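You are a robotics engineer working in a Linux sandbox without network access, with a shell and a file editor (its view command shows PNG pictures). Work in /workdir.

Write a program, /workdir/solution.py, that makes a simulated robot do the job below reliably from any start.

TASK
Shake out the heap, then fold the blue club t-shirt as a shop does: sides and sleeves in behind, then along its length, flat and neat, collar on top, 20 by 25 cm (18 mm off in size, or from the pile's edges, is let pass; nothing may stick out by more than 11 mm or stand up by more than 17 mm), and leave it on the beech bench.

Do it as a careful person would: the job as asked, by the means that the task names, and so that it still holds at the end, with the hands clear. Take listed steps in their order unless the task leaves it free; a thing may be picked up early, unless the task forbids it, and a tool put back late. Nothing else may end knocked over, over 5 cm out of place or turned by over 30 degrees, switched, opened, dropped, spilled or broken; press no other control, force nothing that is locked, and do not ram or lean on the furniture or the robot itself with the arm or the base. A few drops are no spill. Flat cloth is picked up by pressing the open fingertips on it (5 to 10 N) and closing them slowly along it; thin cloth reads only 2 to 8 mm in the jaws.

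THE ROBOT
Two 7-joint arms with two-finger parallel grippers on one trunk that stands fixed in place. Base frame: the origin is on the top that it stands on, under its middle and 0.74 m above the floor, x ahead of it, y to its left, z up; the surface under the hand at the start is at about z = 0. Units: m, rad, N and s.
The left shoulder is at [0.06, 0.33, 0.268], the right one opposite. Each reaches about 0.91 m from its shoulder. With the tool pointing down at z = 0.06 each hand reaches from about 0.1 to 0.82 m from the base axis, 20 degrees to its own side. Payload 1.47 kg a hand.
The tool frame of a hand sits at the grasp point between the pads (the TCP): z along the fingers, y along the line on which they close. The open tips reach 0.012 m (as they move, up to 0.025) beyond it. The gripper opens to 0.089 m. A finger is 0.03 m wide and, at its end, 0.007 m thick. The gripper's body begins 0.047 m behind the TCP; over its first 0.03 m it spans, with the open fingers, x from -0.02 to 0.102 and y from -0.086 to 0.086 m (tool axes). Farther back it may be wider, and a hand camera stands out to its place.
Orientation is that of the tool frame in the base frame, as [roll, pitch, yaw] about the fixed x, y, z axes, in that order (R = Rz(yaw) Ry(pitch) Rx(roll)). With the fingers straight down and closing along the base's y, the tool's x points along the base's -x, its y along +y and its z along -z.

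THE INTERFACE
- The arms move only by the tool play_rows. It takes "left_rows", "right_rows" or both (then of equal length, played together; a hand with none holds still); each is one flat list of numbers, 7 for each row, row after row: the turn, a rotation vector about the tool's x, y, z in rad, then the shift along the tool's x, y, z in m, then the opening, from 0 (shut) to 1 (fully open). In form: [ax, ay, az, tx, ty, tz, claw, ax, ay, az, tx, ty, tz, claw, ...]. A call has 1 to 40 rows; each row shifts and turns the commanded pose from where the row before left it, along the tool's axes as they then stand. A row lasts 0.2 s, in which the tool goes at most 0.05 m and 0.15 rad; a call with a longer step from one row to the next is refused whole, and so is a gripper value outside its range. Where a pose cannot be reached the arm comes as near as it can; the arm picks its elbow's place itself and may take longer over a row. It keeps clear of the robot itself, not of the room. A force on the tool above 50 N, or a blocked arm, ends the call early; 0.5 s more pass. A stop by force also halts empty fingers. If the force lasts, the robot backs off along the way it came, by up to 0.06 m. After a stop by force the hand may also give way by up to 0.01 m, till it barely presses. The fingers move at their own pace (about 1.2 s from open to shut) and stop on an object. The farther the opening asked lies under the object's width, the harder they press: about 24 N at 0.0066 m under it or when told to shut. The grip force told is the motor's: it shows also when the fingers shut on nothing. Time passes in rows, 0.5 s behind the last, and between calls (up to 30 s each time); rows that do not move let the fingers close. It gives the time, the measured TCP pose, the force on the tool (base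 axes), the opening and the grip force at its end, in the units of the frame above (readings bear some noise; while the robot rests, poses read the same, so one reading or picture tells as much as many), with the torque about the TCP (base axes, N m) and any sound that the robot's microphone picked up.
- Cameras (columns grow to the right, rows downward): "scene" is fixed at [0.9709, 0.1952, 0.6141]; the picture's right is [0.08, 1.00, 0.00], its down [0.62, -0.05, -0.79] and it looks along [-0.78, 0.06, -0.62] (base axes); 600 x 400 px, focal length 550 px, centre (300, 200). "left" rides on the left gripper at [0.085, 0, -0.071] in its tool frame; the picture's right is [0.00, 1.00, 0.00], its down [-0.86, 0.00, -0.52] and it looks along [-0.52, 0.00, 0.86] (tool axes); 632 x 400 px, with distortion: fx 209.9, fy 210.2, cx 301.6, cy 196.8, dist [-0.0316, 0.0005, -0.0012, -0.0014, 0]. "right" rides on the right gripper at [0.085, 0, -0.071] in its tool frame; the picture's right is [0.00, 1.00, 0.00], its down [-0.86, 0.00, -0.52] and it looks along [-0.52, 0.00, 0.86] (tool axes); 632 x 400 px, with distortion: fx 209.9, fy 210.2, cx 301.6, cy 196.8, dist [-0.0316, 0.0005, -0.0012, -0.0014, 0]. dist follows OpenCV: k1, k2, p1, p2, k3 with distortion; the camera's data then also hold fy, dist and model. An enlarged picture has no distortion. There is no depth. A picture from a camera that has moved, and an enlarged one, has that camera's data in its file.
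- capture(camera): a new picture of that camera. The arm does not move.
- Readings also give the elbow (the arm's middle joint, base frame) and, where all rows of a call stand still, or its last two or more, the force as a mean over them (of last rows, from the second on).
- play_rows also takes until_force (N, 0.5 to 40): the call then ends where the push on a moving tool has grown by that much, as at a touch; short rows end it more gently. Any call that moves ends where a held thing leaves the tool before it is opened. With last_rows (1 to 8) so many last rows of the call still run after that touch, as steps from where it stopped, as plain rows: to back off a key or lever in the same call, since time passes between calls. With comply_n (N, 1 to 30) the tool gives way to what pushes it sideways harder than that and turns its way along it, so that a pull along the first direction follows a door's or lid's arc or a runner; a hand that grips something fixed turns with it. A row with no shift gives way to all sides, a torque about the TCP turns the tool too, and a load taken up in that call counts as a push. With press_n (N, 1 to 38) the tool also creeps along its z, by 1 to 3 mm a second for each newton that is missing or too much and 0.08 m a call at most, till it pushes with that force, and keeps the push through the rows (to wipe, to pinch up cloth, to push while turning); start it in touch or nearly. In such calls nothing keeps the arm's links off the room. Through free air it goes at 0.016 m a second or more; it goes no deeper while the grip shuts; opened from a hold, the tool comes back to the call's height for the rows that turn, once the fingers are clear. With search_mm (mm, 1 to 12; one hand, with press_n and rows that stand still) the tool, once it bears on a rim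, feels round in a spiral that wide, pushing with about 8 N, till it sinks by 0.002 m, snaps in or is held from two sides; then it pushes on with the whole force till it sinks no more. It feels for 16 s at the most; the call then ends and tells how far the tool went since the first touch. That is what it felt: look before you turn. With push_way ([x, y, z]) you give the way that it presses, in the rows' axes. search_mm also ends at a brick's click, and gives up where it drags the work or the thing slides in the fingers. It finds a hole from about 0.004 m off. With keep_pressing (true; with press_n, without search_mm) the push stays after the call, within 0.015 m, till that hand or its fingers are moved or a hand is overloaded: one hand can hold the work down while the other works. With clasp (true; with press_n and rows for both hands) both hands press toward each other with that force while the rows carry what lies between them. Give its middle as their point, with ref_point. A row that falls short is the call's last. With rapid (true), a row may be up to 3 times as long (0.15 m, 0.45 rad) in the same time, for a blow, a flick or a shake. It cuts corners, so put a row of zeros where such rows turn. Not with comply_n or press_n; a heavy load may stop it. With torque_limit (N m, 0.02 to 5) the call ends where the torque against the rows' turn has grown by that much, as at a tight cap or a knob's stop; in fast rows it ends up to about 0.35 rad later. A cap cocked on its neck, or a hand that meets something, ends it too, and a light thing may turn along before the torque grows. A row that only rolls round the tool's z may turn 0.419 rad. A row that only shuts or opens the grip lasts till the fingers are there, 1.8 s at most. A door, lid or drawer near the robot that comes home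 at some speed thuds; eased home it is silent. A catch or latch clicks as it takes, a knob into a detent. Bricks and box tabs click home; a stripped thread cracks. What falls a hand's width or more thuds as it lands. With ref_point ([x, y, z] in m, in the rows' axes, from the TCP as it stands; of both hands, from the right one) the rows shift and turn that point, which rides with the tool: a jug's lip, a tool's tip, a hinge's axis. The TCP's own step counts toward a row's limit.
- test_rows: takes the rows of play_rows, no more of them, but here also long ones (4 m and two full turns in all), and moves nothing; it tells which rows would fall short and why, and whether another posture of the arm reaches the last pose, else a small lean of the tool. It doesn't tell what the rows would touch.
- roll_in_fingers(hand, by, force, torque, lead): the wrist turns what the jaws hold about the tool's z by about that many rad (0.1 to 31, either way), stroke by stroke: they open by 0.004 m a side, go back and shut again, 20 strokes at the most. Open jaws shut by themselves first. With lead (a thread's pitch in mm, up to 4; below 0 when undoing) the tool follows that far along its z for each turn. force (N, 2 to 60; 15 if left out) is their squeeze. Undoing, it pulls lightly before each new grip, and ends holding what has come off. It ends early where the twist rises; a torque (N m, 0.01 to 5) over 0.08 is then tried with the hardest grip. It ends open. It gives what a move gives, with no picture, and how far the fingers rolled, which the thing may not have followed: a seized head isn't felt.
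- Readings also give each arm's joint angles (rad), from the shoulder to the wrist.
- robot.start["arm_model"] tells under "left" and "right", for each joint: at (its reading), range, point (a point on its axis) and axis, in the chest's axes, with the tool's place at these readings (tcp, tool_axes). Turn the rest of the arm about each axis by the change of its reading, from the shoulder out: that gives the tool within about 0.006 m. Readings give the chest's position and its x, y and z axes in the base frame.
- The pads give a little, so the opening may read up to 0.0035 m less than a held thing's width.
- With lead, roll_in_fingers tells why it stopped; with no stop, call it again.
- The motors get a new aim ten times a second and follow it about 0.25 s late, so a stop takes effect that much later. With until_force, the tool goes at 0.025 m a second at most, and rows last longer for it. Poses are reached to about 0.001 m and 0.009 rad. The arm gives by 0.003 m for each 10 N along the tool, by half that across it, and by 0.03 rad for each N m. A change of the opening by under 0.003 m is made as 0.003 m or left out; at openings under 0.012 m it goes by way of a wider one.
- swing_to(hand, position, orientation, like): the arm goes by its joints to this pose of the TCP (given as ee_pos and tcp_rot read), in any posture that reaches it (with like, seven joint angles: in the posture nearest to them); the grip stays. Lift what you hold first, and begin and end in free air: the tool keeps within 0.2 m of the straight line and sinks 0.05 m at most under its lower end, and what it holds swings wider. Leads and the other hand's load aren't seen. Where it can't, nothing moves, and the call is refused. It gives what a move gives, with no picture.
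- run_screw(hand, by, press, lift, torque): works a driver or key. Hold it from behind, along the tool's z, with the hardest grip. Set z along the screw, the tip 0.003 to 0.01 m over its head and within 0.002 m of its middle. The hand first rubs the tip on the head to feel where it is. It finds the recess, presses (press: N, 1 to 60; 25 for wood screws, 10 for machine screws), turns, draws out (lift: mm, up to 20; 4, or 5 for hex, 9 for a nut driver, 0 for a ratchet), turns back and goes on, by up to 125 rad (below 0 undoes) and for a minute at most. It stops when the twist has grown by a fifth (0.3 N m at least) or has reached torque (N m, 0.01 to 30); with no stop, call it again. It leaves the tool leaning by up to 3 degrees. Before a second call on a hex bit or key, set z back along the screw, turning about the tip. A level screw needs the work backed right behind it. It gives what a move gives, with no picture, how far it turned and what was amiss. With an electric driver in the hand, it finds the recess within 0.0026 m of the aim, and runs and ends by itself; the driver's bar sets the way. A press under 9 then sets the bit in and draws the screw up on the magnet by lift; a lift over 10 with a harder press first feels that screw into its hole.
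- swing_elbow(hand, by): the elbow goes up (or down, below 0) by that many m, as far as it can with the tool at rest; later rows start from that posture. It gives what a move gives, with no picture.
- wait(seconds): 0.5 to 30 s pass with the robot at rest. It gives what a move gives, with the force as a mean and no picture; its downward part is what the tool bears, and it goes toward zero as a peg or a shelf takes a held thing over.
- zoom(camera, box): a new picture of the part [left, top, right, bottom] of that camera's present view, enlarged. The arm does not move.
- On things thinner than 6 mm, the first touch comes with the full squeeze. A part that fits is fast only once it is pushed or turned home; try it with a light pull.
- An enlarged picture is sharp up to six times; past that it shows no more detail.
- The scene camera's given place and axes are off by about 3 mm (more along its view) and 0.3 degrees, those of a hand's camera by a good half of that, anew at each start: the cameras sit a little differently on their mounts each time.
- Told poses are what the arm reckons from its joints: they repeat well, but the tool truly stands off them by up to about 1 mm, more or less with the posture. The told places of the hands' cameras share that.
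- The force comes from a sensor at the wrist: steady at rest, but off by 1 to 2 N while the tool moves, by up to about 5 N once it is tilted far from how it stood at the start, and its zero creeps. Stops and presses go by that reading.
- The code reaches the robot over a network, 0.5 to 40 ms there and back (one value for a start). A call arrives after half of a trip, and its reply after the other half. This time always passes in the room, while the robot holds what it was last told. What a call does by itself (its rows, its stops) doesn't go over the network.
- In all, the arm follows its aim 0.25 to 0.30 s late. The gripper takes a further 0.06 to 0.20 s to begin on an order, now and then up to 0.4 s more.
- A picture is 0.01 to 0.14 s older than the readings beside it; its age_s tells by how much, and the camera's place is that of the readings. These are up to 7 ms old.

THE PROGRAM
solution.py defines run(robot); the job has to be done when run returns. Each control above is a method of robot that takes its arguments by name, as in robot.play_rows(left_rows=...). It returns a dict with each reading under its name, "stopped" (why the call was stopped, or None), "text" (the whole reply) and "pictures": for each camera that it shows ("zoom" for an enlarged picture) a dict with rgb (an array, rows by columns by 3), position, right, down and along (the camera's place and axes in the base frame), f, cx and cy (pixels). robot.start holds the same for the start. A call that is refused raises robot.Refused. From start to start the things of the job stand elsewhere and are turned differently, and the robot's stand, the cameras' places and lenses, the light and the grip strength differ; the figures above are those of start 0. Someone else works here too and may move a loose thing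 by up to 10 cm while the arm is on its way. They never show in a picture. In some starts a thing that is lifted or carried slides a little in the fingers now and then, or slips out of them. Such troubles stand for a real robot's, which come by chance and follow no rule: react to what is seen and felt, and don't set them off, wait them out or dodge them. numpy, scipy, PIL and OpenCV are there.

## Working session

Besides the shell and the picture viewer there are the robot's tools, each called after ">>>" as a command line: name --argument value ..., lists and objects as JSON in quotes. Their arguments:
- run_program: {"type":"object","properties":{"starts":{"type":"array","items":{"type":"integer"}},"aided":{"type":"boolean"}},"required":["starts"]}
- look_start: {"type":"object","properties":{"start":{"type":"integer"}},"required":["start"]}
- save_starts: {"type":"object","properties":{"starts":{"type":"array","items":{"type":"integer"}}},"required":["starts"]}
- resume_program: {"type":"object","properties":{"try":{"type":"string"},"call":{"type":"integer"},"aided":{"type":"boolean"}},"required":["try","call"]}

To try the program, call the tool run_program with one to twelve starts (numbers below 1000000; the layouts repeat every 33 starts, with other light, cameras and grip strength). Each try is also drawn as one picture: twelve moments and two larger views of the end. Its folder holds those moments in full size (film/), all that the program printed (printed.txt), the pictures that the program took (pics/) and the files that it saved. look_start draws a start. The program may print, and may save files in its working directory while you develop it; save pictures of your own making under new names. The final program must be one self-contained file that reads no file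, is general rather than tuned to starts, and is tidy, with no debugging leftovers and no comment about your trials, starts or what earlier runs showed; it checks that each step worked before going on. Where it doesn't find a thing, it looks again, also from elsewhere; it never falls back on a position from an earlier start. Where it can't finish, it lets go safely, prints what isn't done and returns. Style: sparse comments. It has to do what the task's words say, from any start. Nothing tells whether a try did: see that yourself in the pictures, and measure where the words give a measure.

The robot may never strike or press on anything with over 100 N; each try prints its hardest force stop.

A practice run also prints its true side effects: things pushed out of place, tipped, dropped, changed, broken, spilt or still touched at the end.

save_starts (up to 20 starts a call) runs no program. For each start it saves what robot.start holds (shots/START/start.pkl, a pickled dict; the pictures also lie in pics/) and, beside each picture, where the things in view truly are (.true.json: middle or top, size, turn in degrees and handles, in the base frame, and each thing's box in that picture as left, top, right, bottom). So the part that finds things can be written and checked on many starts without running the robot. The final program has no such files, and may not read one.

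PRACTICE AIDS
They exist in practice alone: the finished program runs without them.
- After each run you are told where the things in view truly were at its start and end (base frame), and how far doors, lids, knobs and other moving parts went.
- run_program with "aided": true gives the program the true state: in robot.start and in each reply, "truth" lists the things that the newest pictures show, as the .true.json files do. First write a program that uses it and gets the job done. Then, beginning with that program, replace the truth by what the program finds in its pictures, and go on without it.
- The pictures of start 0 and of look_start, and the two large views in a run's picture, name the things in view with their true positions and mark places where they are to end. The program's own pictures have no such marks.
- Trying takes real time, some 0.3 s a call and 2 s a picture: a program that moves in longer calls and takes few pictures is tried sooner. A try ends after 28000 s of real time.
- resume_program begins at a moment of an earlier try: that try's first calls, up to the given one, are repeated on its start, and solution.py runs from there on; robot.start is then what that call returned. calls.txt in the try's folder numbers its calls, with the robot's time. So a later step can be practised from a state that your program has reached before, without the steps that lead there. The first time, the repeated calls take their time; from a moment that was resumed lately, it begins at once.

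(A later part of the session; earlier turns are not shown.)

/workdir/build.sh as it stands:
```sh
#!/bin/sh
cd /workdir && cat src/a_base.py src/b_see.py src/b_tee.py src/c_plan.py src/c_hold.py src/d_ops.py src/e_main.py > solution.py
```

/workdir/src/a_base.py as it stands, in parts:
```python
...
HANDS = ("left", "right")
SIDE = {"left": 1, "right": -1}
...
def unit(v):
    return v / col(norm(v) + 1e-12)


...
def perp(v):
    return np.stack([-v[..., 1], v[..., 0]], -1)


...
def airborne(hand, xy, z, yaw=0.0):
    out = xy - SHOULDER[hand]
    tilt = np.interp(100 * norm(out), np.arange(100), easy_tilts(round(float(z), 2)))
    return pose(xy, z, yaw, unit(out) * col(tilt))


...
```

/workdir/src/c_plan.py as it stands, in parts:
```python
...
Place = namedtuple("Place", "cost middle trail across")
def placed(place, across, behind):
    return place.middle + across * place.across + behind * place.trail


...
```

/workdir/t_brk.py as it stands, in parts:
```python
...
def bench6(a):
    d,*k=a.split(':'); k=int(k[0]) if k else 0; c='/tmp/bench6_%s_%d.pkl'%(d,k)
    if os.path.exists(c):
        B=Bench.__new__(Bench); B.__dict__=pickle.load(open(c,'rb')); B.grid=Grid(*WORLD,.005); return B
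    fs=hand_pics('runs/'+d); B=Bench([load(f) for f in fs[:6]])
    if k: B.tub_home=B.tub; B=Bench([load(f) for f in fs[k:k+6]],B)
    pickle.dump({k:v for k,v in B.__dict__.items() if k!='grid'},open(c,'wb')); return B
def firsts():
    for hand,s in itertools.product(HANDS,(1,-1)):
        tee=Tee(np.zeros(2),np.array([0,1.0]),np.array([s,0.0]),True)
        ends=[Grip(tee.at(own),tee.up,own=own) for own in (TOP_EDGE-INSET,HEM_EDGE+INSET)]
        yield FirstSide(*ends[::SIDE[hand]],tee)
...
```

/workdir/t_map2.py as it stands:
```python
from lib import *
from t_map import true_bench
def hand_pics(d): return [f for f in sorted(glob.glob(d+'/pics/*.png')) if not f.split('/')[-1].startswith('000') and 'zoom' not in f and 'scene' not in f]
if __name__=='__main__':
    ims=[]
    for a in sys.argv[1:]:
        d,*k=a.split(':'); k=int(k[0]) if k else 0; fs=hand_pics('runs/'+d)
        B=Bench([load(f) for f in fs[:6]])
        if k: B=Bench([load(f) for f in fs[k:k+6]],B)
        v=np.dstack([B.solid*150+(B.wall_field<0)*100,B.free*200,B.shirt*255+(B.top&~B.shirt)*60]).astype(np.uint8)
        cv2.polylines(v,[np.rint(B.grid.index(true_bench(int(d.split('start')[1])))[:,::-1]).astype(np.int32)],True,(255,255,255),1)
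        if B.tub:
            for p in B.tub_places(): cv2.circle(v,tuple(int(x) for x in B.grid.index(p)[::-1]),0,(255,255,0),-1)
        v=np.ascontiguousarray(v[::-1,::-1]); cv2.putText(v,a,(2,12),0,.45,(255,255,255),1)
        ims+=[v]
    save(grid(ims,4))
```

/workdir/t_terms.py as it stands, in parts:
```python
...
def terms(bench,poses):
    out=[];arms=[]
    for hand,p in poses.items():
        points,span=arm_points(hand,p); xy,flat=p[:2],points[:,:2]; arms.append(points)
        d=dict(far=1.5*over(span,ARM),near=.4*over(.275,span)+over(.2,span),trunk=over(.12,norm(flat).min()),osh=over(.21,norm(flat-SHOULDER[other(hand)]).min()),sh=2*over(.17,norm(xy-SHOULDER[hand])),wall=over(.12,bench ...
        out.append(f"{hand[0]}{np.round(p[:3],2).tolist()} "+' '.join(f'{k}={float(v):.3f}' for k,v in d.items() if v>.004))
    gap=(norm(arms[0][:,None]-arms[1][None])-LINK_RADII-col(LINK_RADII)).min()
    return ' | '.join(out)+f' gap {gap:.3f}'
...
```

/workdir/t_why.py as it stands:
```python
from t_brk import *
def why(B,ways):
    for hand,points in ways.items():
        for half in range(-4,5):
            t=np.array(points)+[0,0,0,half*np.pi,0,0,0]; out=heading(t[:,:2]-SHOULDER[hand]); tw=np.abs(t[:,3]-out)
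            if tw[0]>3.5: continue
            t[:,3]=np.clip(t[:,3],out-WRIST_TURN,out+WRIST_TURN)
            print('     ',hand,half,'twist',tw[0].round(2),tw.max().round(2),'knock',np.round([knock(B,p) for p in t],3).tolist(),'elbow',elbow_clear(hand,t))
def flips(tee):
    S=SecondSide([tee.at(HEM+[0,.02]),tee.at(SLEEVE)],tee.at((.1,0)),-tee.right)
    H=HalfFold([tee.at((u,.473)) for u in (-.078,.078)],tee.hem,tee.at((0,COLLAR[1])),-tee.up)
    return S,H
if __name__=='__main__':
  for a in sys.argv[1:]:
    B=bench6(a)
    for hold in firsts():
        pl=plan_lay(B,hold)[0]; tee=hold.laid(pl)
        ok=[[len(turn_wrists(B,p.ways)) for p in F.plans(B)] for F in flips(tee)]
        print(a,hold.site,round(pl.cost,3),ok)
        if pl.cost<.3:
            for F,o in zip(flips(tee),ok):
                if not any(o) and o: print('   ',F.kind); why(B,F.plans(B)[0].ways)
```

```bash
cd /workdir; cat t_terms.py; cat t_mock.py; cat probe.sh; ls runs
```

```text
from t_why import *
def terms(bench,poses):
    out=[];arms=[]
    for hand,p in poses.items():
        points,span=arm_points(hand,p); xy,flat=p[:2],points[:,:2]; arms.append(points)
        d=dict(far=1.5*over(span,ARM),near=.4*over(.275,span)+over(.2,span),trunk=over(.12,norm(flat).min()),osh=over(.21,norm(flat-SHOULDER[other(hand)]).min()),sh=2*over(.17,norm(xy-SHOULDER[hand])),wall=over(.12,bench.wall(xy)),elb=3*over(ELBOW_BACK+.02,flat[2,0]),air=(p[2]<.06)*2*over(.08,bench.air(xy-.09*p[4:6])),room=(p[2]<.06)*2*over(.035,bench.room(xy)),knock=knock(bench,p))
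        out.append(f"{hand[0]}{np.round(p[:3],2).tolist()} "+' '.join(f'{k}={float(v):.3f}' for k,v in d.items() if v>.004))
    gap=(norm(arms[0][:,None]-arms[1][None])-LINK_RADII-col(LINK_RADII)).min()
    return ' | '.join(out)+f' gap {gap:.3f}'
if __name__=='__main__':
  for a in sys.argv[1:]:
    B=bench6(a); print(a,'tub',B.tub[0].round(2),B.tub_home and B.tub_home[0].round(2))
    for cost,pl,hold in sorted(((pl.cost,pl,hold) for hold in firsts() for pl in plan_lay(B,hold)[:1]),key=lambda x:x[0])[:2]:
        tee=hold.laid(pl); print(' ',hold.site,round(cost,3))
        for b,z in hold.path: print('     p',terms(B,{h:airborne(h,placed(pl,SIDE[h]*hold.span/2,b),z) for h in HANDS}))
        for F in flips(tee):
            P=min(F.dealt(B,F.telling),key=lambda p:p.cost)
            for i in range(len(F.telling)): print('    ',F.kind,terms(B,{h:w[i] for h,w in P.ways.items()}))
# follows each operation geometrically, to check the planner and the face logic
from t_brk import *
import lib
from mock import Mock
import random
def poly(r,uv): return r.o+np.asarray(uv)@r.M
def paint(r,xy):
    m=np.zeros((2000,2000,3),np.uint8); m[:]=(200,170,120)
    I=lambda p:((p+1)*1000).astype(np.int32)
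    cv2.fillPoly(m,[I(poly(r,r.P))],(40,70,150))
    if r.pr and np.linalg.det(r.M)>0:
        for u in np.arange(-.07,.07,.007): cv2.line(m,I(poly(r,(u,.257))),I(poly(r,(u,.281))),(235,235,240),3)
        for u in (-.028,.028):
            for v in (-.028,.028): cv2.circle(m,I(poly(r,(u,.349+v))),20,(230,140,40),6)
    i=np.clip((xy+1)*1000,0,1999).astype(int)
    return m[i[...,1],i[...,0]]
def put(r,pl,pr,L,R,behind,inner):
    e=unit(pl-pr); n=perp(e)*np.sign(dot(perp(e),inner-pl))
    r.M=np.array([e,n]).T@np.array([unit(L-R),behind]); r.o=(L+R)/2-(pl+pr)/2@r.M
def go(a,seed):
    st=int(a.split('start')[1].split(':')[0]); lib.RNG=np.random.default_rng(seed); lib.AGAIN=False
    rng=random.Random(seed); r=Mock(None,st,paint); f=Folder(r); B=f.bench=bench6(a); f.slides=9; f.spot=B.grid.points()[B.shirt].mean(0); B.tub_moved=lambda p:False
    r.P=np.array([way(a)*(.08+.03*(k%2)) for k,a in enumerate(np.arange(0,6.28,.628)+rng.random())]); r.M=np.eye(2); r.o=f.spot; r.pr=False
    frames=[]
    def frame(txt,pts):
        v=np.ascontiguousarray(np.dstack([B.solid*120,B.free*120,B.free*0]).astype(np.uint8)); P=lambda p: tuple(int(x) for x in B.grid.index(p)[::-1])
        cv2.fillPoly(v,[np.array([P(p) for p in poly(r,r.P)])],(90,130,255) if np.linalg.det(r.M)>0 else (40,60,160))
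        for k,(p,c) in enumerate(zip(pts,((255,255,255),(255,255,0),(255,255,255),(255,255,0)))): cv2.circle(v,P(p),3,c,-1 if k>1 else 1)
        v=np.ascontiguousarray(v[::-1,::-1][25:205,65:295]); cv2.putText(v,txt,(2,12),0,.45,(255,255,255),1); frames.append(v)
    lc=f.lay_cone
    def lay_cone(hand,pts):
        lc(hand,pts); b=unit(pts[3][:2]-pts[-1][:2]); r.M=np.array([-perp(b),b]); r.o=pts[-1][:2]; r.P=np.array([(0,-.02),(.06,.25),(.06,.4),(0,.5),(-.06,.4),(-.06,.25)]); r.pr=False; frame(f'{st} cone {hand}',[pts[0][:2]])
    f.lay_cone=lay_cone; c=f.carry; fl=f.flip
    def carry(hold,place):
        if not c(hold,place): return False
        L,R=f.held; behind=place.trail; G=hold.grips
        own=[(g.xy-r.o)@np.linalg.inv(r.M) for g in G.values()]
        if hold.kind=='blind':
            s=rng.choice((1,-1)); ends=[HEM*[s,1]+[-.01*s,.02],SLEEVE*[-s,1]+[.03*s,-.01]]; rng.shuffle(ends)
            put(r,*ends,L,R,behind,SLEEVE*[s,1]); r.P=np.array([HEM,ARMPIT,CUFF,SLEEVE,SEAM,(.066,.478),COLLAR,NECK,COLLAR*[-1,1],(-.066,.478),SEAM*[-1,1],SLEEVE*[-1,1]])*[s,1]; r.pr=True
        else:
            put(r,*own,L-CREST*behind,R-CREST*behind,behind,np.array([0,.25])); s=np.sign(own[0][0]); r.s=s
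            r.P=np.c_[s*np.minimum(s*TEE[:,0],max(abs(own[0][0]),abs(own[1][0]))),TEE[:,1]]
        frame(f'{hold.kind} {getattr(hold,"sort","")} {place[0]:.2f}'.replace("'",''),[G['left'].xy,G['right'].xy,L,R]); return True
    def flip(fold,plan):
        if not fl(fold,plan): return False
        if fold.kind=='second': r.P=np.c_[np.clip(TEE[:,0],-.1,.1),TEE[:,1]]
        else:
            r.M=r.M*[[1],[-1]]; r.o=fold.hem-np.array([0,.494])@r.M; r.P=np.array([(-.1,.247),(.1,.247),(.1,.494),(-.1,.494)])
        frame(f'{fold.kind} {plan.cost:.2f}',[plan.ways[h][i][:2] for i in (0,-1) for h in HANDS]); return True
    f.carry=carry; f.flip=flip; f.side_views=lambda:0; lib.MOST_MOVES=10
    t=time.time(); ok=f.work(); print(a,seed,ok,f.done[1:],round(r.st['clock']),round(time.time()-t),flush=True)
    return (frames+[frames[0]*0]*8)[:8]
ims=[]
for a in sys.argv[1:]:
    a,seed=a.split('/'); ims+=go('014_start'+a,int(seed))
save(grid(ims,8))
#!/bin/sh
# stdin = extra code that redefines run()
cd /workdir && ./build.sh && cat >> solution.py
002_start1
004_start0
005_start0
005_start13
005_start14
005_start9
006_start0
006_start1
006_start10
006_start14
006_start19
006_start2
006_start28
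006_start29
006_start3
006_start31
006_start32
006_start8
007_start1
007_start12
007_start14
007_start19
007_start29
007_start3
007_start31
007_start32
008_start0
008_start1
008_start12
008_start13
008_start2
008_start3
008_start4
008_start5
008_start6
008_start7
008_start8
008_start9
009_start0
010_start1
011_start0
011_start1
011_start13
011_start2
012_start0
012_start1
012_start12
012_start13
012_start14
012_start2
012_start3
012_start4
012_start5
012_start6
012_start7
012_start9
013_start10
013_start11
013_start16
013_start18
013_start19
013_start20
013_start21
013_start23
013_start25
013_start26
013_start28
013_start32
014_start10
014_start11
014_start14
014_start19
014_start2
014_start21
014_start25
014_start26
014_start28
014_start3
014_start32
014_start6
015_start0
015_start1
015_start10
015_start11
015_start14
015_start2
015_start26
015_start28
015_start3
015_start4
015_start7
015_start9
016_start1
017_start1
018_start1
019_start1
020_start1
021_start1
022_start1
023_start1
024_start0
024_start10
024_start13
024_start19
024_start2
024_start26
024_start3
024_start32
024_start4
024_start6
024_start7
024_start9
```

```bash
cd /workdir && cat t_why.py t_brk.py; for s in 10 19 2 26 3 32 6; do echo == $s; grep -v "   play\|   swing [0-9]" runs/024_start$s/log.txt | cut -c1-260 | tail -22; done
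```

```text
from t_brk import *
def why(B,ways):
    for hand,points in ways.items():
        for half in range(-4,5):
            t=np.array(points)+[0,0,0,half*np.pi,0,0,0]; out=heading(t[:,:2]-SHOULDER[hand]); tw=np.abs(t[:,3]-out)
            if tw[0]>3.5: continue
            t[:,3]=np.clip(t[:,3],out-WRIST_TURN,out+WRIST_TURN)
            print('     ',hand,half,'twist',tw[0].round(2),tw.max().round(2),'knock',np.round([knock(B,p) for p in t],3).tolist(),'elbow',elbow_clear(hand,t))
def flips(tee):
    S=SecondSide([tee.at(HEM+[0,.02]),tee.at(SLEEVE)],tee.at((.1,0)),-tee.right)
    H=HalfFold([tee.at((u,.473)) for u in (-.078,.078)],tee.hem,tee.at((0,COLLAR[1])),-tee.up)
    return S,H
if __name__=='__main__':
  for a in sys.argv[1:]:
    B=bench6(a)
    for hold in firsts():
        pl=plan_lay(B,hold)[0]; tee=hold.laid(pl)
        ok=[[len(turn_wrists(B,p.ways)) for p in F.plans(B)] for F in flips(tee)]
        print(a,hold.site,round(pl.cost,3),ok)
        if pl.cost<.3:
            for F,o in zip(flips(tee),ok):
                if not any(o) and o: print('   ',F.kind); why(B,F.plans(B)[0].ways)
from t_sites import *
from t_map2 import hand_pics
def bench6(a):
    d,*k=a.split(':'); k=int(k[0]) if k else 0; c='/tmp/bench6_%s_%d.pkl'%(d,k)
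    if os.path.exists(c):
        B=Bench.__new__(Bench); B.__dict__=pickle.load(open(c,'rb')); B.grid=Grid(*WORLD,.005); return B
    fs=hand_pics('runs/'+d); B=Bench([load(f) for f in fs[:6]])
    if k: B.tub_home=B.tub; B=Bench([load(f) for f in fs[k:k+6]],B)
    pickle.dump({k:v for k,v in B.__dict__.items() if k!='grid'},open(c,'wb')); return B
def firsts():
    for hand,s in itertools.product(HANDS,(1,-1)):
        tee=Tee(np.zeros(2),np.array([0,1.0]),np.array([s,0.0]),True)
        ends=[Grip(tee.at(own),tee.up,own=own) for own in (TOP_EDGE-INSET,HEM_EDGE+INSET)]
        yield FirstSide(*ends[::SIDE[hand]],tee)
def breakdown(B,hold,pl):
    P=Places.__new__(Places); P.bench=B; P.middle,P.trail,P.across=(v[None] for v in pl[1:]); out={}
    def take(n,f): P.cost=np.zeros(1); f(); out[n]=round(float(P.cost[0]),3)
    off={h:SIDE[h]*hold.span/2 for h in HANDS}
    take('reach',lambda:[P.need_reach(h,a,0) for h,a in off.items()]); take('room',lambda:P.need_room(hold.cloth))
    for i,q in enumerate(hold.path): take('p%d'%i,lambda:P.need_path(off,[q]))
    tee=hold.laid(pl)
    S=SecondSide([tee.at(HEM+[0,.02]),tee.at(SLEEVE)],tee.at(HEM_EDGE),-tee.right)
    out['second']=[round(float(min(p.cost for p in S.dealt(B,[i]))),3) for i in S.telling]
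    H=HalfFold([tee.at((u,.473)) for u in (-.08,.08)],tee.hem,tee.at((0,COLLAR[1])),-tee.up)
    out['half']=[round(float(min(p.cost for p in H.dealt(B,[i]))),3) for i in H.telling]
    return out
if __name__=='__main__':
    ims=[]
    for a in sys.argv[1:]:
        B=bench6(a.rstrip('n'))
        if a.endswith('n'): B.tub_home=None
        for hold in firsts():
            pl=plan_lay(B,hold)[0]; tee=hold.laid(pl); print(a,hold.site,round(pl.cost,3),breakdown(B,hold,pl))
            polys=[(tee.at(np.c_[np.maximum(TEE[:,0],-.1),TEE[:,1]]),(90,130,255))]
            if B.tub_home: polys=[(B.tub_home[0]+np.array([(1,1),(1,-1),(-1,-1),(-1,1)])*TUB/2@np.array([way(B.tub_home[1]),perp(way(B.tub_home[1]))]),(200,200,0))]+polys
            ims.append(draw(B,'%s %s %.3f'%(a[9:],hold.site,pl.cost),polys))
    save(grid(ims,4))
== 10
[195]    swing refused left [-0.046, -0.103, 0.391, -2.723, -0.0, -0.0, 0.0] it found no way there; nothing moved
[221]    swing refused left [0.44, 0.077, 0.16, 0.419, 0.0, -0.0, 0.337] it found no way there; nothing moved
[221]    swing refused right [0.127, -0.057, 0.16, 3.56, -0.052, -0.211, 0.337] it found no way there; nothing moved
[236] PROBE ('left', -1) 0.334 [0.445, -0.12] [-0.914, -0.407] 4 True [[(0.1, True)], [(0.11, True), (0.14, True)]]
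[251]    test: left hand would fall short: row 2 (row 2: the arm would meet the other arm; short by 0.097 m and 0.0 rad; another posture of the arm reaches the last pose)
[267]    swing refused left [0.149, -0.01, 0.16, -2.513, 0.0, -0.0, 0.337] it found no way there; nothing moved
[267]    swing refused right [0.392, 0.104, 0.16, 0.628, 0.0, 0.0, 0.337] it found no way there; nothing moved
[285] PROBE ('left', -1) 0.343 [0.445, -0.06] [-0.809, -0.588] 2 False [[(0.08, True)], [(0.08, True), (0.14, True)]]
[312]    test: left hand would fall short: row 10 (row 10: the arm is stretched; short by 0.017 m and 0.0 rad; no clear posture reaches the last pose from here; it does with the tool turned by [-0.471, -0.209, 0.0] rad about the base axes)
[313]    swing refused left [0.347, 0.084, 0.16, 0.419, 0.0, -0.0, 0.337] it found no way there; nothing moved
[313]    swing refused right [0.134, -0.15, 0.16, 3.56, -0.198, -0.481, 0.337] it found no way there; nothing moved
[335]    test: left hand would fall short: row 10 (row 10: the arm is stretched; short by 0.031 m and 0.105 rad; no clear posture reaches the last pose from here; it does with the tool turned by [-0.175, -0.489, 0.07] rad about the base axes)
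[335] PROBE ('left', 1) 0.408 [0.22, -0.255] [0.914, 0.407] 2 True [[(0.1, True)], [(0.27, False), (0.28, False)]]
[358]    swing refused left [0.138, -0.074, 0.16, -2.618, 0.0, -0.0, 0.337] it found no way there; nothing moved
[358]    swing refused right [0.363, 0.048, 0.16, 0.524, 0.0, 0.0, 0.337] it found no way there; nothing moved
[377] PROBE ('left', 1) 0.409 [0.235, -0.225] [0.866, 0.5] 4 True [[(0.16, True)], [(0.17, True), (0.17, True)]]
[399] TUB 0.26726407 [0.156, -0.66] 24.0
[399]   slide 0.036 right [0.291, -0.6, 0.061, 1.99, 0.0, 0.0, 0.6] [0.465, -0.375, 0.061, 1.99, 0.0, 0.0, 0.0]
[409]   tub check 0.25974873 0.23727877 [-0.02, 0.044]
[449] TUB 0.44227132 [0.332, -0.436] 24.0
[467] TUB 0.4439044 [0.332, -0.436] 24.0
[467] RESTORED True
== 19
[68]   slide -0.617 right [0.47, -0.353, 0.061, 2.688, 0.0, 0.0, 0.6] [0.29, -0.564, 0.061, 2.688, 0.0, 0.0, 0.0]
[87]   tub check 0.2971452 0.29641986 [-0.012, -0.012]
[139] TUB 0.32966548 [0.18, -0.672] 64.0
[178] SITES {('left', 1): 0.353, ('left', -1): 0.307, ('right', -1): 0.461, ('right', 1): 0.525}
[194]    swing refused left [-0.046, -0.118, 0.391, -2.723, -0.0, -0.0, 0.0] it found no way there; nothing moved
[220]    swing refused left [0.44, 0.062, 0.16, 0.419, 0.0, -0.0, 0.337] it found no way there; nothing moved
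[220]    swing refused right [0.127, -0.072, 0.16, 3.56, -0.064, -0.248, 0.337] it found no way there; nothing moved
[238]    test: left hand would fall short: row 10 (row 10: the arm is stretched; short by 0.014 m and 0.052 rad; no clear posture reaches the last pose from here; it does with the tool turned by [-0.244, -0.105, 0.0] rad about the base axes)
[238] PROBE ('left', -1) 0.307 [0.445, -0.135] [-0.914, -0.407] 4 True [[(0.1, True)], [(0.15, True), (0.16, False)]]
[240] TROUBLE stopped (left hand): the arm was blocked (arm near the other arm); the commanded pose is now the measured one
[270]    test: left hand would fall short: row 10 (row 10: the arm is stretched; short by 0.018 m and 0.0 rad; no clear posture reaches the last pose from here; it does with the tool turned by [-0.471, -0.209, 0.0] rad about the base axes)
[270]    swing refused left [0.347, 0.084, 0.16, 0.419, 0.0, -0.0, 0.337] it found no way there; nothing moved
[270]    swing refused right [0.134, -0.15, 0.16, 3.56, -0.198, -0.481, 0.337] it found no way there; nothing moved
[289]    test: left hand would fall short: row 10 (row 10: the arm is stretched; short by 0.03 m and 0.105 rad; no clear posture reaches the last pose from here; it does with the tool turned by [-0.175, -0.489, 0.07] rad about the base axes)
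[289] PROBE ('left', 1) 0.353 [0.22, -0.255] [0.914, 0.407] 2 True [[(0.1, True)], [(0.27, False), (0.28, False)]]
[297] PROBE ('left', 1) 0.363 [0.19, -0.27] [0.951, 0.309] 0 False [[(0.03, True)], [(0.47, False), (0.52, False)]]
[320] TUB 0.3262164 [0.18, -0.672] 64.0
[320]   slide 0.022 right [0.29, -0.561, 0.061, 2.688, 0.0, 0.0, 0.6] [0.47, -0.354, 0.061, 2.688, 0.0, 0.0, 0.0]
[329]   tub check 0.28287548 0.2755392 [-0.116, 0.324]
[363] TUB 0.39205265 [0.36, -0.464] 64.0
[386] TUB 0.3917438 [0.36, -0.464] 64.0
[386] RESTORED True
== 2
[302]    swing refused right [0.134, -0.15, 0.16, 3.56, -0.198, -0.481, 0.337] it found no way there; nothing moved
[318]    test: left hand would fall short: row 10 (row 10: the arm is stretched; short by 0.029 m and 0.105 rad; no clear posture reaches the last pose from here; it does with the tool turned by [-0.175, -0.489, 0.07] rad about the base axes)
[318] PROBE ('left', 1) 0.304 [0.22, -0.255] [0.914, 0.407] 2 True [[(0.09, True)], [(0.27, False), (0.28, False)]]
[338]    swing refused left [0.67, -0.302, 0.16, -0.733, 0.694, -0.72, 0.337] it found no way there; nothing moved
[339]    swing refused right [0.498, 0.07, 0.16, 2.409, 0.0, 0.0, 0.337] it found no way there; nothing moved
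[349]    swing refused right [0.498, 0.07, 0.16, 2.409, 0.0, 0.0, 0.337] it found no way there; nothing moved
[349]    swing refused right [0.498, 0.07, 0.16, 2.409, 0.0, 0.0, 0.337] it found no way there; nothing moved
[350]    swing refused right [0.498, 0.07, 0.16, -0.733, 0.0, 0.0, 0.337] it found no way there; nothing moved
[350]    swing refused right [0.498, 0.07, 0.16, -0.733, 0.0, 0.0, 0.337] it found no way there; nothing moved
[357]    swing refused right [0.498, 0.07, 0.16, -0.733, 0.0, 0.0, 0.337] it found no way there; nothing moved
[357]    swing refused right [0.498, 0.07, 0.16, -0.733, 0.0, 0.0, 0.337] it found no way there; nothing moved
[367]    swing refused left [0.11, -0.059, 0.16, -2.304, 0.0, -0.0, 0.337] it found no way there; nothing moved
[367]    swing refused right [0.307, -0.001, 0.16, 0.838, 0.0, 0.0, 0.337] it found no way there; nothing moved
[387]    test: left hand would fall short: row 6, 10 (row 6: the arm would meet the other arm; short by 0.088 m and 0.0 rad; no clear posture reaches the last pose from here; it does with the tool turned by [-0.349, -0.384, 0.0] rad about the base axes)
[396]    test: left hand would fall short: row 5, 9 (row 5: the arm would meet the other arm; short by 0.091 m and 0.0 rad; no clear posture reaches the last pose from here; it does with the tool turned by [-0.349, -0.384, 0.0] rad about the base axes)
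[396] PROBE ('left', 1) 0.315 [0.265, -0.27] [0.669, 0.743] 4 True [[(0.07, True), (0.45, False)], [(0.19, True), (0.45, False)]]
[418] TUB 0.3559826 [0.152, -0.632] 64.0
[418]   slide 0.028 right [0.275, -0.637, 0.061, 1.117, 0.0, 0.0, 0.6] [0.348, -0.515, 0.061, 1.117, 0.0, 0.0, 0.0]
[429]   tub check 0.23544489 0.18236995 [0.036, 0.068]
[463] TUB 0.4544862 [0.232, -0.508] 64.0
[485] TUB 0.4574079 [0.232, -0.508] 64.0
[485] RESTORED True
== 26
[341]    swing refused right [0.134, -0.15, 0.16, 3.56, -0.198, -0.481, 0.337] it found no way there; nothing moved
[360]    test: left hand would fall short: row 10 (row 10: the arm is stretched; short by 0.029 m and 0.105 rad; no clear posture reaches the last pose from here; it does with the tool turned by [-0.175, -0.489, 0.07] rad about the base axes)
[360] PROBE ('left', 1) 0.33 [0.22, -0.255] [0.914, 0.407] 2 True [[(0.1, True)], [(0.27, False), (0.28, False)]]
[379]    swing refused left [0.655, -0.287, 0.16, -0.733, 0.557, -0.578, 0.337] it found no way there; nothing moved
[380]    swing refused right [0.483, 0.085, 0.16, 2.409, 0.0, 0.0, 0.337] it found no way there; nothing moved
[390]    swing refused right [0.483, 0.085, 0.16, 2.409, 0.0, 0.0, 0.337] it found no way there; nothing moved
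[390]    swing refused right [0.483, 0.085, 0.16, 2.409, 0.0, 0.0, 0.337] it found no way there; nothing moved
[390]    swing refused right [0.483, 0.085, 0.16, -0.733, 0.0, 0.0, 0.337] it found no way there; nothing moved
[390]    swing refused right [0.483, 0.085, 0.16, -0.733, 0.0, 0.0, 0.337] it found no way there; nothing moved
[397]    swing refused right [0.483, 0.085, 0.16, -0.733, 0.0, 0.0, 0.337] it found no way there; nothing moved
[397]    swing refused right [0.483, 0.085, 0.16, -0.733, 0.0, 0.0, 0.337] it found no way there; nothing moved
[408]    swing refused left [0.131, -0.059, 0.16, -2.304, 0.0, -0.0, 0.337] it found no way there; nothing moved
[408]    swing refused right [0.292, 0.014, 0.16, 0.838, 0.0, 0.0, 0.337] it found no way there; nothing moved
[427]    test: left hand would fall short: row 5, 9 (row 5: the arm would meet the other arm; short by 0.088 m and 0.0 rad; no clear posture reaches the last pose from here; it does with the tool turned by [-0.349, -0.384, 0.0] rad about the base axes)
[433]    test: left hand would fall short: row 5, 9 (row 5: the arm would meet the other arm; short by 0.09 m and 0.0 rad; no clear posture reaches the last pose from here; it does with the tool turned by [-0.349, -0.384, 0.0] rad about the base axes)
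[433] PROBE ('left', 1) 0.36 [0.25, -0.255] [0.669, 0.743] 4 True [[(0.07, True), (0.43, False)], [(0.21, True), (0.43, False)]]
[455] TUB 0.2953567 [0.18, -0.672] 24.0
[456]   slide 0.036 right [0.315, -0.612, 0.061, 1.99, 0.0, 0.0, 0.6] [0.525, -0.375, 0.061, 1.99, 0.0, 0.0, 0.0]
[464]   tub check 0.25657326 0.16723885 [-0.024, 0.048]
[496] TUB 0.39236552 [0.392, -0.432] 24.0
[516] TUB 0.3976968 [0.392, -0.432] 24.0
[516] RESTORED True
== 3
[211]    swing refused left [-0.045, -0.139, 0.391, 0.524, -0.0, -0.0, 0.0] it found no way there; nothing moved
[220]    swing refused right [0.171, -0.512, 0.391, 0.524, -0.232, 0.382, 0.0] it found no way there; nothing moved
[221]    swing refused right [0.171, -0.512, 0.391, 0.524, -0.232, 0.382, 0.0] it found no way there; nothing moved
[236]    swing refused left [0.124, -0.064, 0.16, -2.618, 0.0, -0.0, 0.337] it found no way there; nothing moved
[236]    swing refused right [0.42, 0.08, 0.16, 0.524, 0.0, 0.0, 0.337] it found no way there; nothing moved
[256] PROBE ('left', -1) 0.299 [0.445, -0.105] [-0.866, -0.5] 4 False [[(0.1, True)], [(0.11, True), (0.14, True)]]
[269]    test: left hand would fall short: row 2 (row 2: the arm would meet the other arm; short by 0.097 m and 0.0 rad; another posture of the arm reaches the last pose)
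[285]    swing refused left [0.149, -0.01, 0.16, -2.513, 0.0, -0.0, 0.337] it found no way there; nothing moved
[285]    swing refused right [0.392, 0.104, 0.16, 0.628, 0.0, 0.0, 0.337] it found no way there; nothing moved
[302] PROBE ('left', -1) 0.326 [0.445, -0.06] [-0.809, -0.588] 2 False [[(0.08, True)], [(0.08, True), (0.14, True)]]
[331]    test: left hand would fall short: row 9 (row 9: the arm is stretched; short by 0.018 m and 0.0 rad; no clear posture reaches the last pose from here; it does with the tool turned by [-0.471, -0.209, 0.0] rad about the base axes)
[331]    swing refused left [0.347, 0.084, 0.16, 0.419, 0.0, -0.0, 0.337] it found no way there; nothing moved
[331]    swing refused right [0.134, -0.15, 0.16, 3.56, -0.198, -0.481, 0.337] it found no way there; nothing moved
[349]    test: left hand would fall short: row 10 (row 10: the arm is stretched; short by 0.029 m and 0.105 rad; no clear posture reaches the last pose from here; it does with the tool turned by [-0.175, -0.489, 0.07] rad about the base axes)
[349] PROBE ('left', 1) 0.334 [0.22, -0.255] [0.914, 0.407] 2 True [[(0.1, True)], [(0.27, False), (0.28, False)]]
[365] PROBE ('left', 1) 0.347 [0.22, -0.285] [0.866, 0.5] 2 True [[(0.05, True)], [(0.31, False), (0.47, False)]]
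[388] TUB 0.27916402 [0.164, -0.652] 26.0
[388]   slide 0.086 right [0.297, -0.587, 0.061, 2.025, 0.0, 0.0, 0.6] [0.448, -0.43, 0.061, 2.025, 0.0, 0.0, 0.0]
[399]   tub check 0.24166735 0.21537109 [-0.016, 0.036]
[437] TUB 0.39910585 [0.32, -0.492] 26.0
[459] TUB 0.40012777 [0.32, -0.492] 26.0
[460] RESTORED True
== 32
[69] SITES {('left', 1): 0.784, ('left', -1): 1.098, ('right', -1): 0.915, ('right', 1): 1.152}
[69]   slide -0.662 right [0.474, -0.357, 0.061, 2.339, 0.0, 0.0, 0.6] [0.286, -0.602, 0.061, 2.339, 0.0, 0.0, 0.0]
[90]   tub check 0.2861343 0.28608283 [-0.028, 0.016]
[135] TUB 0.25133893 [0.18, -0.704] 44.0
[178] SITES {('left', 1): 0.298, ('left', -1): 0.292, ('right', -1): 0.461, ('right', 1): 0.522}
[199]    swing refused left [-0.046, -0.118, 0.391, -2.723, -0.0, -0.0, 0.0] it found no way there; nothing moved
[225]    swing refused left [0.44, 0.062, 0.16, 0.419, 0.0, -0.0, 0.337] it found no way there; nothing moved
[225]    swing refused right [0.127, -0.072, 0.16, 3.56, -0.064, -0.248, 0.337] it found no way there; nothing moved
[241]    test: left hand would fall short: row 10 (row 10: the arm is stretched; short by 0.014 m and 0.052 rad; no clear posture reaches the last pose from here; it does with the tool turned by [-0.244, -0.105, 0.0] rad about the base axes)
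[241] PROBE ('left', -1) 0.292 [0.445, -0.135] [-0.914, -0.407] 4 True [[(0.1, True)], [(0.15, True), (0.16, False)]]
[270]    swing refused left [0.124, -0.064, 0.16, -2.618, 0.0, -0.0, 0.337] it found no way there; nothing moved
[270]    swing refused right [0.42, 0.08, 0.16, 0.524, 0.0, 0.0, 0.337] it found no way there; nothing moved
[285] PROBE ('left', -1) 0.306 [0.445, -0.105] [-0.866, -0.5] 4 True [[(0.1, True)], [(0.11, True), (0.14, True)]]
[316]    test: left hand would fall short: row 10 (row 10: the arm is stretched; short by 0.038 m and 0.0 rad; no clear posture reaches the last pose from here; it does with the tool turned by [-0.157, -0.471, 0.14] rad about the base axes)
[316] PROBE ('left', 1) 0.298 [0.205, -0.27] [0.914, 0.407] 1 True [[(0.05, True)], [(0.33, False), (0.41, False)]]
[332] PROBE ('left', 1) 0.341 [0.205, -0.3] [0.914, 0.407] 2 True [[(0.02, True)], [(0.47, False), (0.61, False)]]
[355] TUB 0.25236672 [0.18, -0.704] 44.0
[355]   slide 0.086 right [0.286, -0.601, 0.061, 2.339, 0.0, 0.0, 0.6] [0.481, -0.362, 0.061, 2.339, 0.0, 0.0, 0.0]
[364]   tub check 0.23735394 0.18237819 [-0.028, 0.06]
[405] TUB 0.34223723 [0.376, -0.464] 44.0
[428] TUB 0.33770213 [0.376, -0.464] 44.0
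[428] RESTORED True
== 6
[218]    swing refused left [0.149, -0.01, 0.16, -2.513, 0.0, -0.0, 0.337] it found no way there; nothing moved
[218]    swing refused right [0.392, 0.104, 0.16, 0.628, 0.0, 0.0, 0.337] it found no way there; nothing moved
[235] PROBE ('left', -1) 0.328 [0.445, -0.06] [-0.809, -0.588] 2 False [[(0.08, True)], [(0.08, True), (0.14, True)]]
[256] PROBE ('left', 1) 0.347 [0.22, -0.285] [0.866, 0.5] 2 True [[(0.05, True)], [(0.31, False), (0.47, False)]]
[272]    swing refused left [0.655, -0.302, 0.16, -0.733, 0.606, -0.644, 0.337] it found no way there; nothing moved
[272]    swing refused right [0.483, 0.07, 0.16, 2.409, 0.0, 0.0, 0.337] it found no way there; nothing moved
[279]    swing refused right [0.483, 0.07, 0.16, 2.409, 0.0, 0.0, 0.337] it found no way there; nothing moved
[279]    swing refused right [0.483, 0.07, 0.16, 2.409, 0.0, 0.0, 0.337] it found no way there; nothing moved
[279]    swing refused right [0.483, 0.07, 0.16, -0.733, 0.0, 0.0, 0.337] it found no way there; nothing moved
[279]    swing refused right [0.483, 0.07, 0.16, -0.733, 0.0, 0.0, 0.337] it found no way there; nothing moved
[286]    swing refused right [0.483, 0.07, 0.16, -0.733, 0.0, 0.0, 0.337] it found no way there; nothing moved
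[286]    swing refused right [0.483, 0.07, 0.16, -0.733, 0.0, 0.0, 0.337] it found no way there; nothing moved
[298]    swing refused left [0.123, -0.082, 0.16, 0.838, 0.0, -0.0, 0.337] it found no way there; nothing moved
[298]    swing refused right [0.292, -0.001, 0.16, 0.838, 0.0, 0.0, 0.337] it found no way there; nothing moved
[318]    test: left hand would fall short: row 6, 10 (row 6: the arm would meet the other arm; short by 0.082 m and 0.0 rad; no clear posture reaches the last pose from here; it does with the tool turned by [-0.349, -0.384, 0.0] rad about the base axes)
[318] PROBE ('left', 1) 0.352 [0.25, -0.27] [0.669, 0.743] 4 True [[(0.07, True), (0.43, False)], [(0.2, True), (0.5, False)]]
[344] TUB 0.24950284 [0.16, -0.624] 26.0
[344]   slide 0.083 right [0.293, -0.559, 0.061, 2.025, 0.0, 0.0, 0.6] [0.418, -0.49, 0.061, 2.025, 0.0, 0.0, 0.0]
[354]   tub check 0.23693165 0.2223781 [-0.112, -0.064]
[390] TUB 0.32615268 [0.288, -0.552] 26.0
[415] TUB 0.3248917 [0.288, -0.552] 26.0
[415] RESTORED True
```

```bash
cd /workdir && cat > t_gap.py <<'E'
from t_terms import *
B=bench6('024_start10:8')
hold=[h for h in firsts() if h.site==('left',-1)][0]
for m,t,txt in (((.445,-.12),(-.914,-.407),'ok'),((.445,-.135),(-.914,-.407),'ok'),((.445,-.105),(-.866,-.5),'border'),((.445,-.06),(-.809,-.588),'bad')):
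    t=unit(np.array(t)); pl=Place(0,np.array(m),t,perp(t)*hold.sides[0]); print(m,txt)
    path=np.array(hold.path)
    for b,z in [path[0],path[0]*.67+path[1]*.33,path[0]*.33+path[1]*.67,path[1],path[1]*.5+path[2]*.5]:
        print('    ',terms(B,{h:airborne(h,placed(pl,SIDE[h]*hold.span/2,b),z) for h in HANDS}))
E
./build.sh; python t_gap.py; python t_terms.py 024_start10:8 024_start2:8 | cut -c1-200
```

```text
(0.445, -0.12) ok
     l[-0.05, -0.1, 0.39] trunk=0.080 | r[0.13, -0.5, 0.39]  gap 0.038
     l[0.01, -0.08, 0.34] trunk=0.102 | r[0.18, -0.47, 0.34]  gap 0.050
     l[0.06, -0.05, 0.29] trunk=0.055 knock=0.017 | r[0.24, -0.45, 0.29]  gap 0.095
     l[0.12, -0.03, 0.24] trunk=0.007 | r[0.29, -0.42, 0.24]  gap 0.154
     l[0.22, 0.01, 0.14]  | r[0.39, -0.38, 0.14]  gap 0.243
(0.445, -0.135) ok
     l[-0.05, -0.12, 0.39] trunk=0.068 | r[0.13, -0.51, 0.39]  gap 0.029
     l[0.01, -0.09, 0.34] trunk=0.095 | r[0.18, -0.49, 0.34]  gap 0.033
     l[0.06, -0.07, 0.29] trunk=0.058 knock=0.018 | r[0.24, -0.46, 0.29]  gap 0.076
     l[0.12, -0.05, 0.24] trunk=0.012 | r[0.29, -0.44, 0.24]  gap 0.137
     l[0.22, -0.0, 0.14]  | r[0.39, -0.39, 0.14]  gap 0.229
(0.445, -0.105) border
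     l[-0.04, -0.14, 0.39] trunk=0.086 | r[0.17, -0.51, 0.39]  gap 0.009
     l[0.01, -0.11, 0.34] trunk=0.082 | r[0.22, -0.48, 0.34]  gap 0.024
     l[0.06, -0.08, 0.29] trunk=0.062 knock=0.021 | r[0.27, -0.45, 0.29]  gap 0.076
     l[0.11, -0.05, 0.24] trunk=0.019 | r[0.32, -0.42, 0.24]  gap 0.137
     l[0.21, 0.01, 0.14]  | r[0.42, -0.37, 0.14]  gap 0.226
(0.445, -0.06) bad
     l[-0.04, -0.14, 0.39] trunk=0.092 | r[0.21, -0.49, 0.39]  gap 0.004
     l[0.01, -0.11, 0.34] trunk=0.081 | r[0.26, -0.46, 0.34]  gap 0.038
     l[0.06, -0.08, 0.29] trunk=0.062 knock=0.022 | r[0.31, -0.42, 0.29]  gap 0.094
     l[0.1, -0.04, 0.24] trunk=0.019 | r[0.36, -0.39, 0.24]  gap 0.150
     l[0.19, 0.02, 0.14]  | r[0.45, -0.32, 0.14]  gap 0.232
024_start10:8 tub [ 0.16 -0.66] [ 0.33 -0.43]
  ('left', -1) 0.144
     p l[-0.04, -0.16, 0.39] trunk=0.110 osh=0.016 | r[0.25, -0.49, 0.39]  gap -0.006
     p l[0.09, -0.05, 0.24] trunk=0.032 | r[0.38, -0.37, 0.24]  gap 0.144
     p l[0.26, 0.1, 0.04]  | r[0.54, -0.22, 0.04]  gap 0.236
     p l[0.29, 0.13, 0.01] near=0.005 | r[0.57, -0.19, 0.01]  gap 0.246
     second l[0.08, -0.16, 0.01] trunk=0.061 osh=0.020 knock=0.046 | r[0.38, -0.36, 0.01]  gap 0.100
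     second l[0.32, 0.06, 0.02]  | r[0.49, -0.26, 0.01]  gap 0.227
     half l[0.15, 0.02, 0.01] trunk=0.008 | r[0.27, 0.12, 0.01]  gap 0.035
     half l[0.16, 0.01, 0.23] trunk=0.045 | r[0.28, 0.11, 0.23]  gap 0.009
     half l[0.39, -0.25, 0.02]  | r[0.51, -0.14, 0.02]  gap 0.015
  ('left', 1) 0.305
     p l[0.32, -0.5, 0.39] osh=0.011 | r[-0.05, -0.29, 0.39] sh=0.101 gap 0.016
     p l[0.41, -0.35, 0.24]  | r[0.04, -0.14, 0.24] trunk=0.101 knock=0.030 gap 0.047
     p l[0.52, -0.16, 0.04]  | r[0.15, 0.06, 0.04]  gap 0.006
     p l[0.54, -0.12, 0.01]  | r[0.17, 0.09, 0.01]  gap -0.010
     second l[0.05, -0.13, 0.01] trunk=0.065 osh=0.007 air=0.011 | r[0.3, -0.38, 0.01]  gap 0.085
     second l[0.12, -0.0, 0.01] knock=0.011 | r[0.47, -0.1, 0.02]  gap 0.075
     half l[0.54, -0.14, 0.01]  | r[0.46, -0.28, 0.01]  gap 0.036
     half l[0.53, -0.13, 0.23]  | r[0.45, -0.27, 0.23]  gap 0.036
     half l[0.23, 0.04, 0.02] near=0.022 | r[0.15, -0.09, 0.02]  gap 0.032
024_start2:8 tub [ 0.15 -0.63] [ 0.22 -0.51]
  ('left', -1) 0.119
     p l[-0.04, -0.14, 0.39] trunk=0.086 | r[0.17, -0.51, 0.39]  gap 0.009
     p l[0.11, -0.05, 0.24] trunk=0.019 | r[0.32, -0.42, 0.24]  gap 0.137
     p l[0.3, 0.06, 0.04]  | r[0.52, -0.31, 0.04]  gap 0.278
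     p l[0.34, 0.08, 0.01]  | r[0.55, -0.29, 0.01]  gap 0.284
     second l[0.08, -0.16, 0.01] trunk=0.056 osh=0.018 knock=0.040 | r[0.33, -0.41, 0.01]  gap 0.114
     second l[0.36, 0.01, 0.02]  | r[0.46, -0.34, 0.01]  gap 0.228
     half l[0.18, 0.0, 0.01]  | r[0.32, 0.08, 0.01]  gap 0.012
     half l[0.19, -0.01, 0.23] trunk=0.031 | r[0.33, 0.07, 0.23]  gap 0.025
     half l[0.37, -0.31, 0.02] far=0.014 | r[0.5, -0.23, 0.02]  gap 0.016
  ('left', 1) 0.27
     p l[0.4, 0.17, 0.39]  | r[0.69, -0.15, 0.39]  gap 0.273
     p l[0.27, 0.05, 0.24]  | r[0.56, -0.27, 0.24]  gap 0.248
     p l[0.11, -0.1, 0.04] trunk=0.020 | r[0.39, -0.42, 0.04]  gap 0.100
     p l[0.08, -0.12, 0.01] trunk=0.045 osh=0.004 | r[0.36, -0.45, 0.01] near=0.005 gap 0.083
     second l[0.38, 0.05, 0.01] room=0.006 | r[0.55, -0.27, 0.01]  gap 0.223
     second l[0.14, -0.17, 0.02] trunk=0.045 osh=0.015 | r[0.44, -0.37, 0.01]  gap 0.122
     half l[0.2, -0.0, 0.01]  | r[0.08, -0.11, 0.01] near=0.015 gap 0.032
     half l[0.21, -0.02, 0.23]  | r[0.09, -0.12, 0.23]  gap 0.036
     half l[0.44, -0.27, 0.02]  | r[0.32, -0.38, 0.02]  gap 0.032
```

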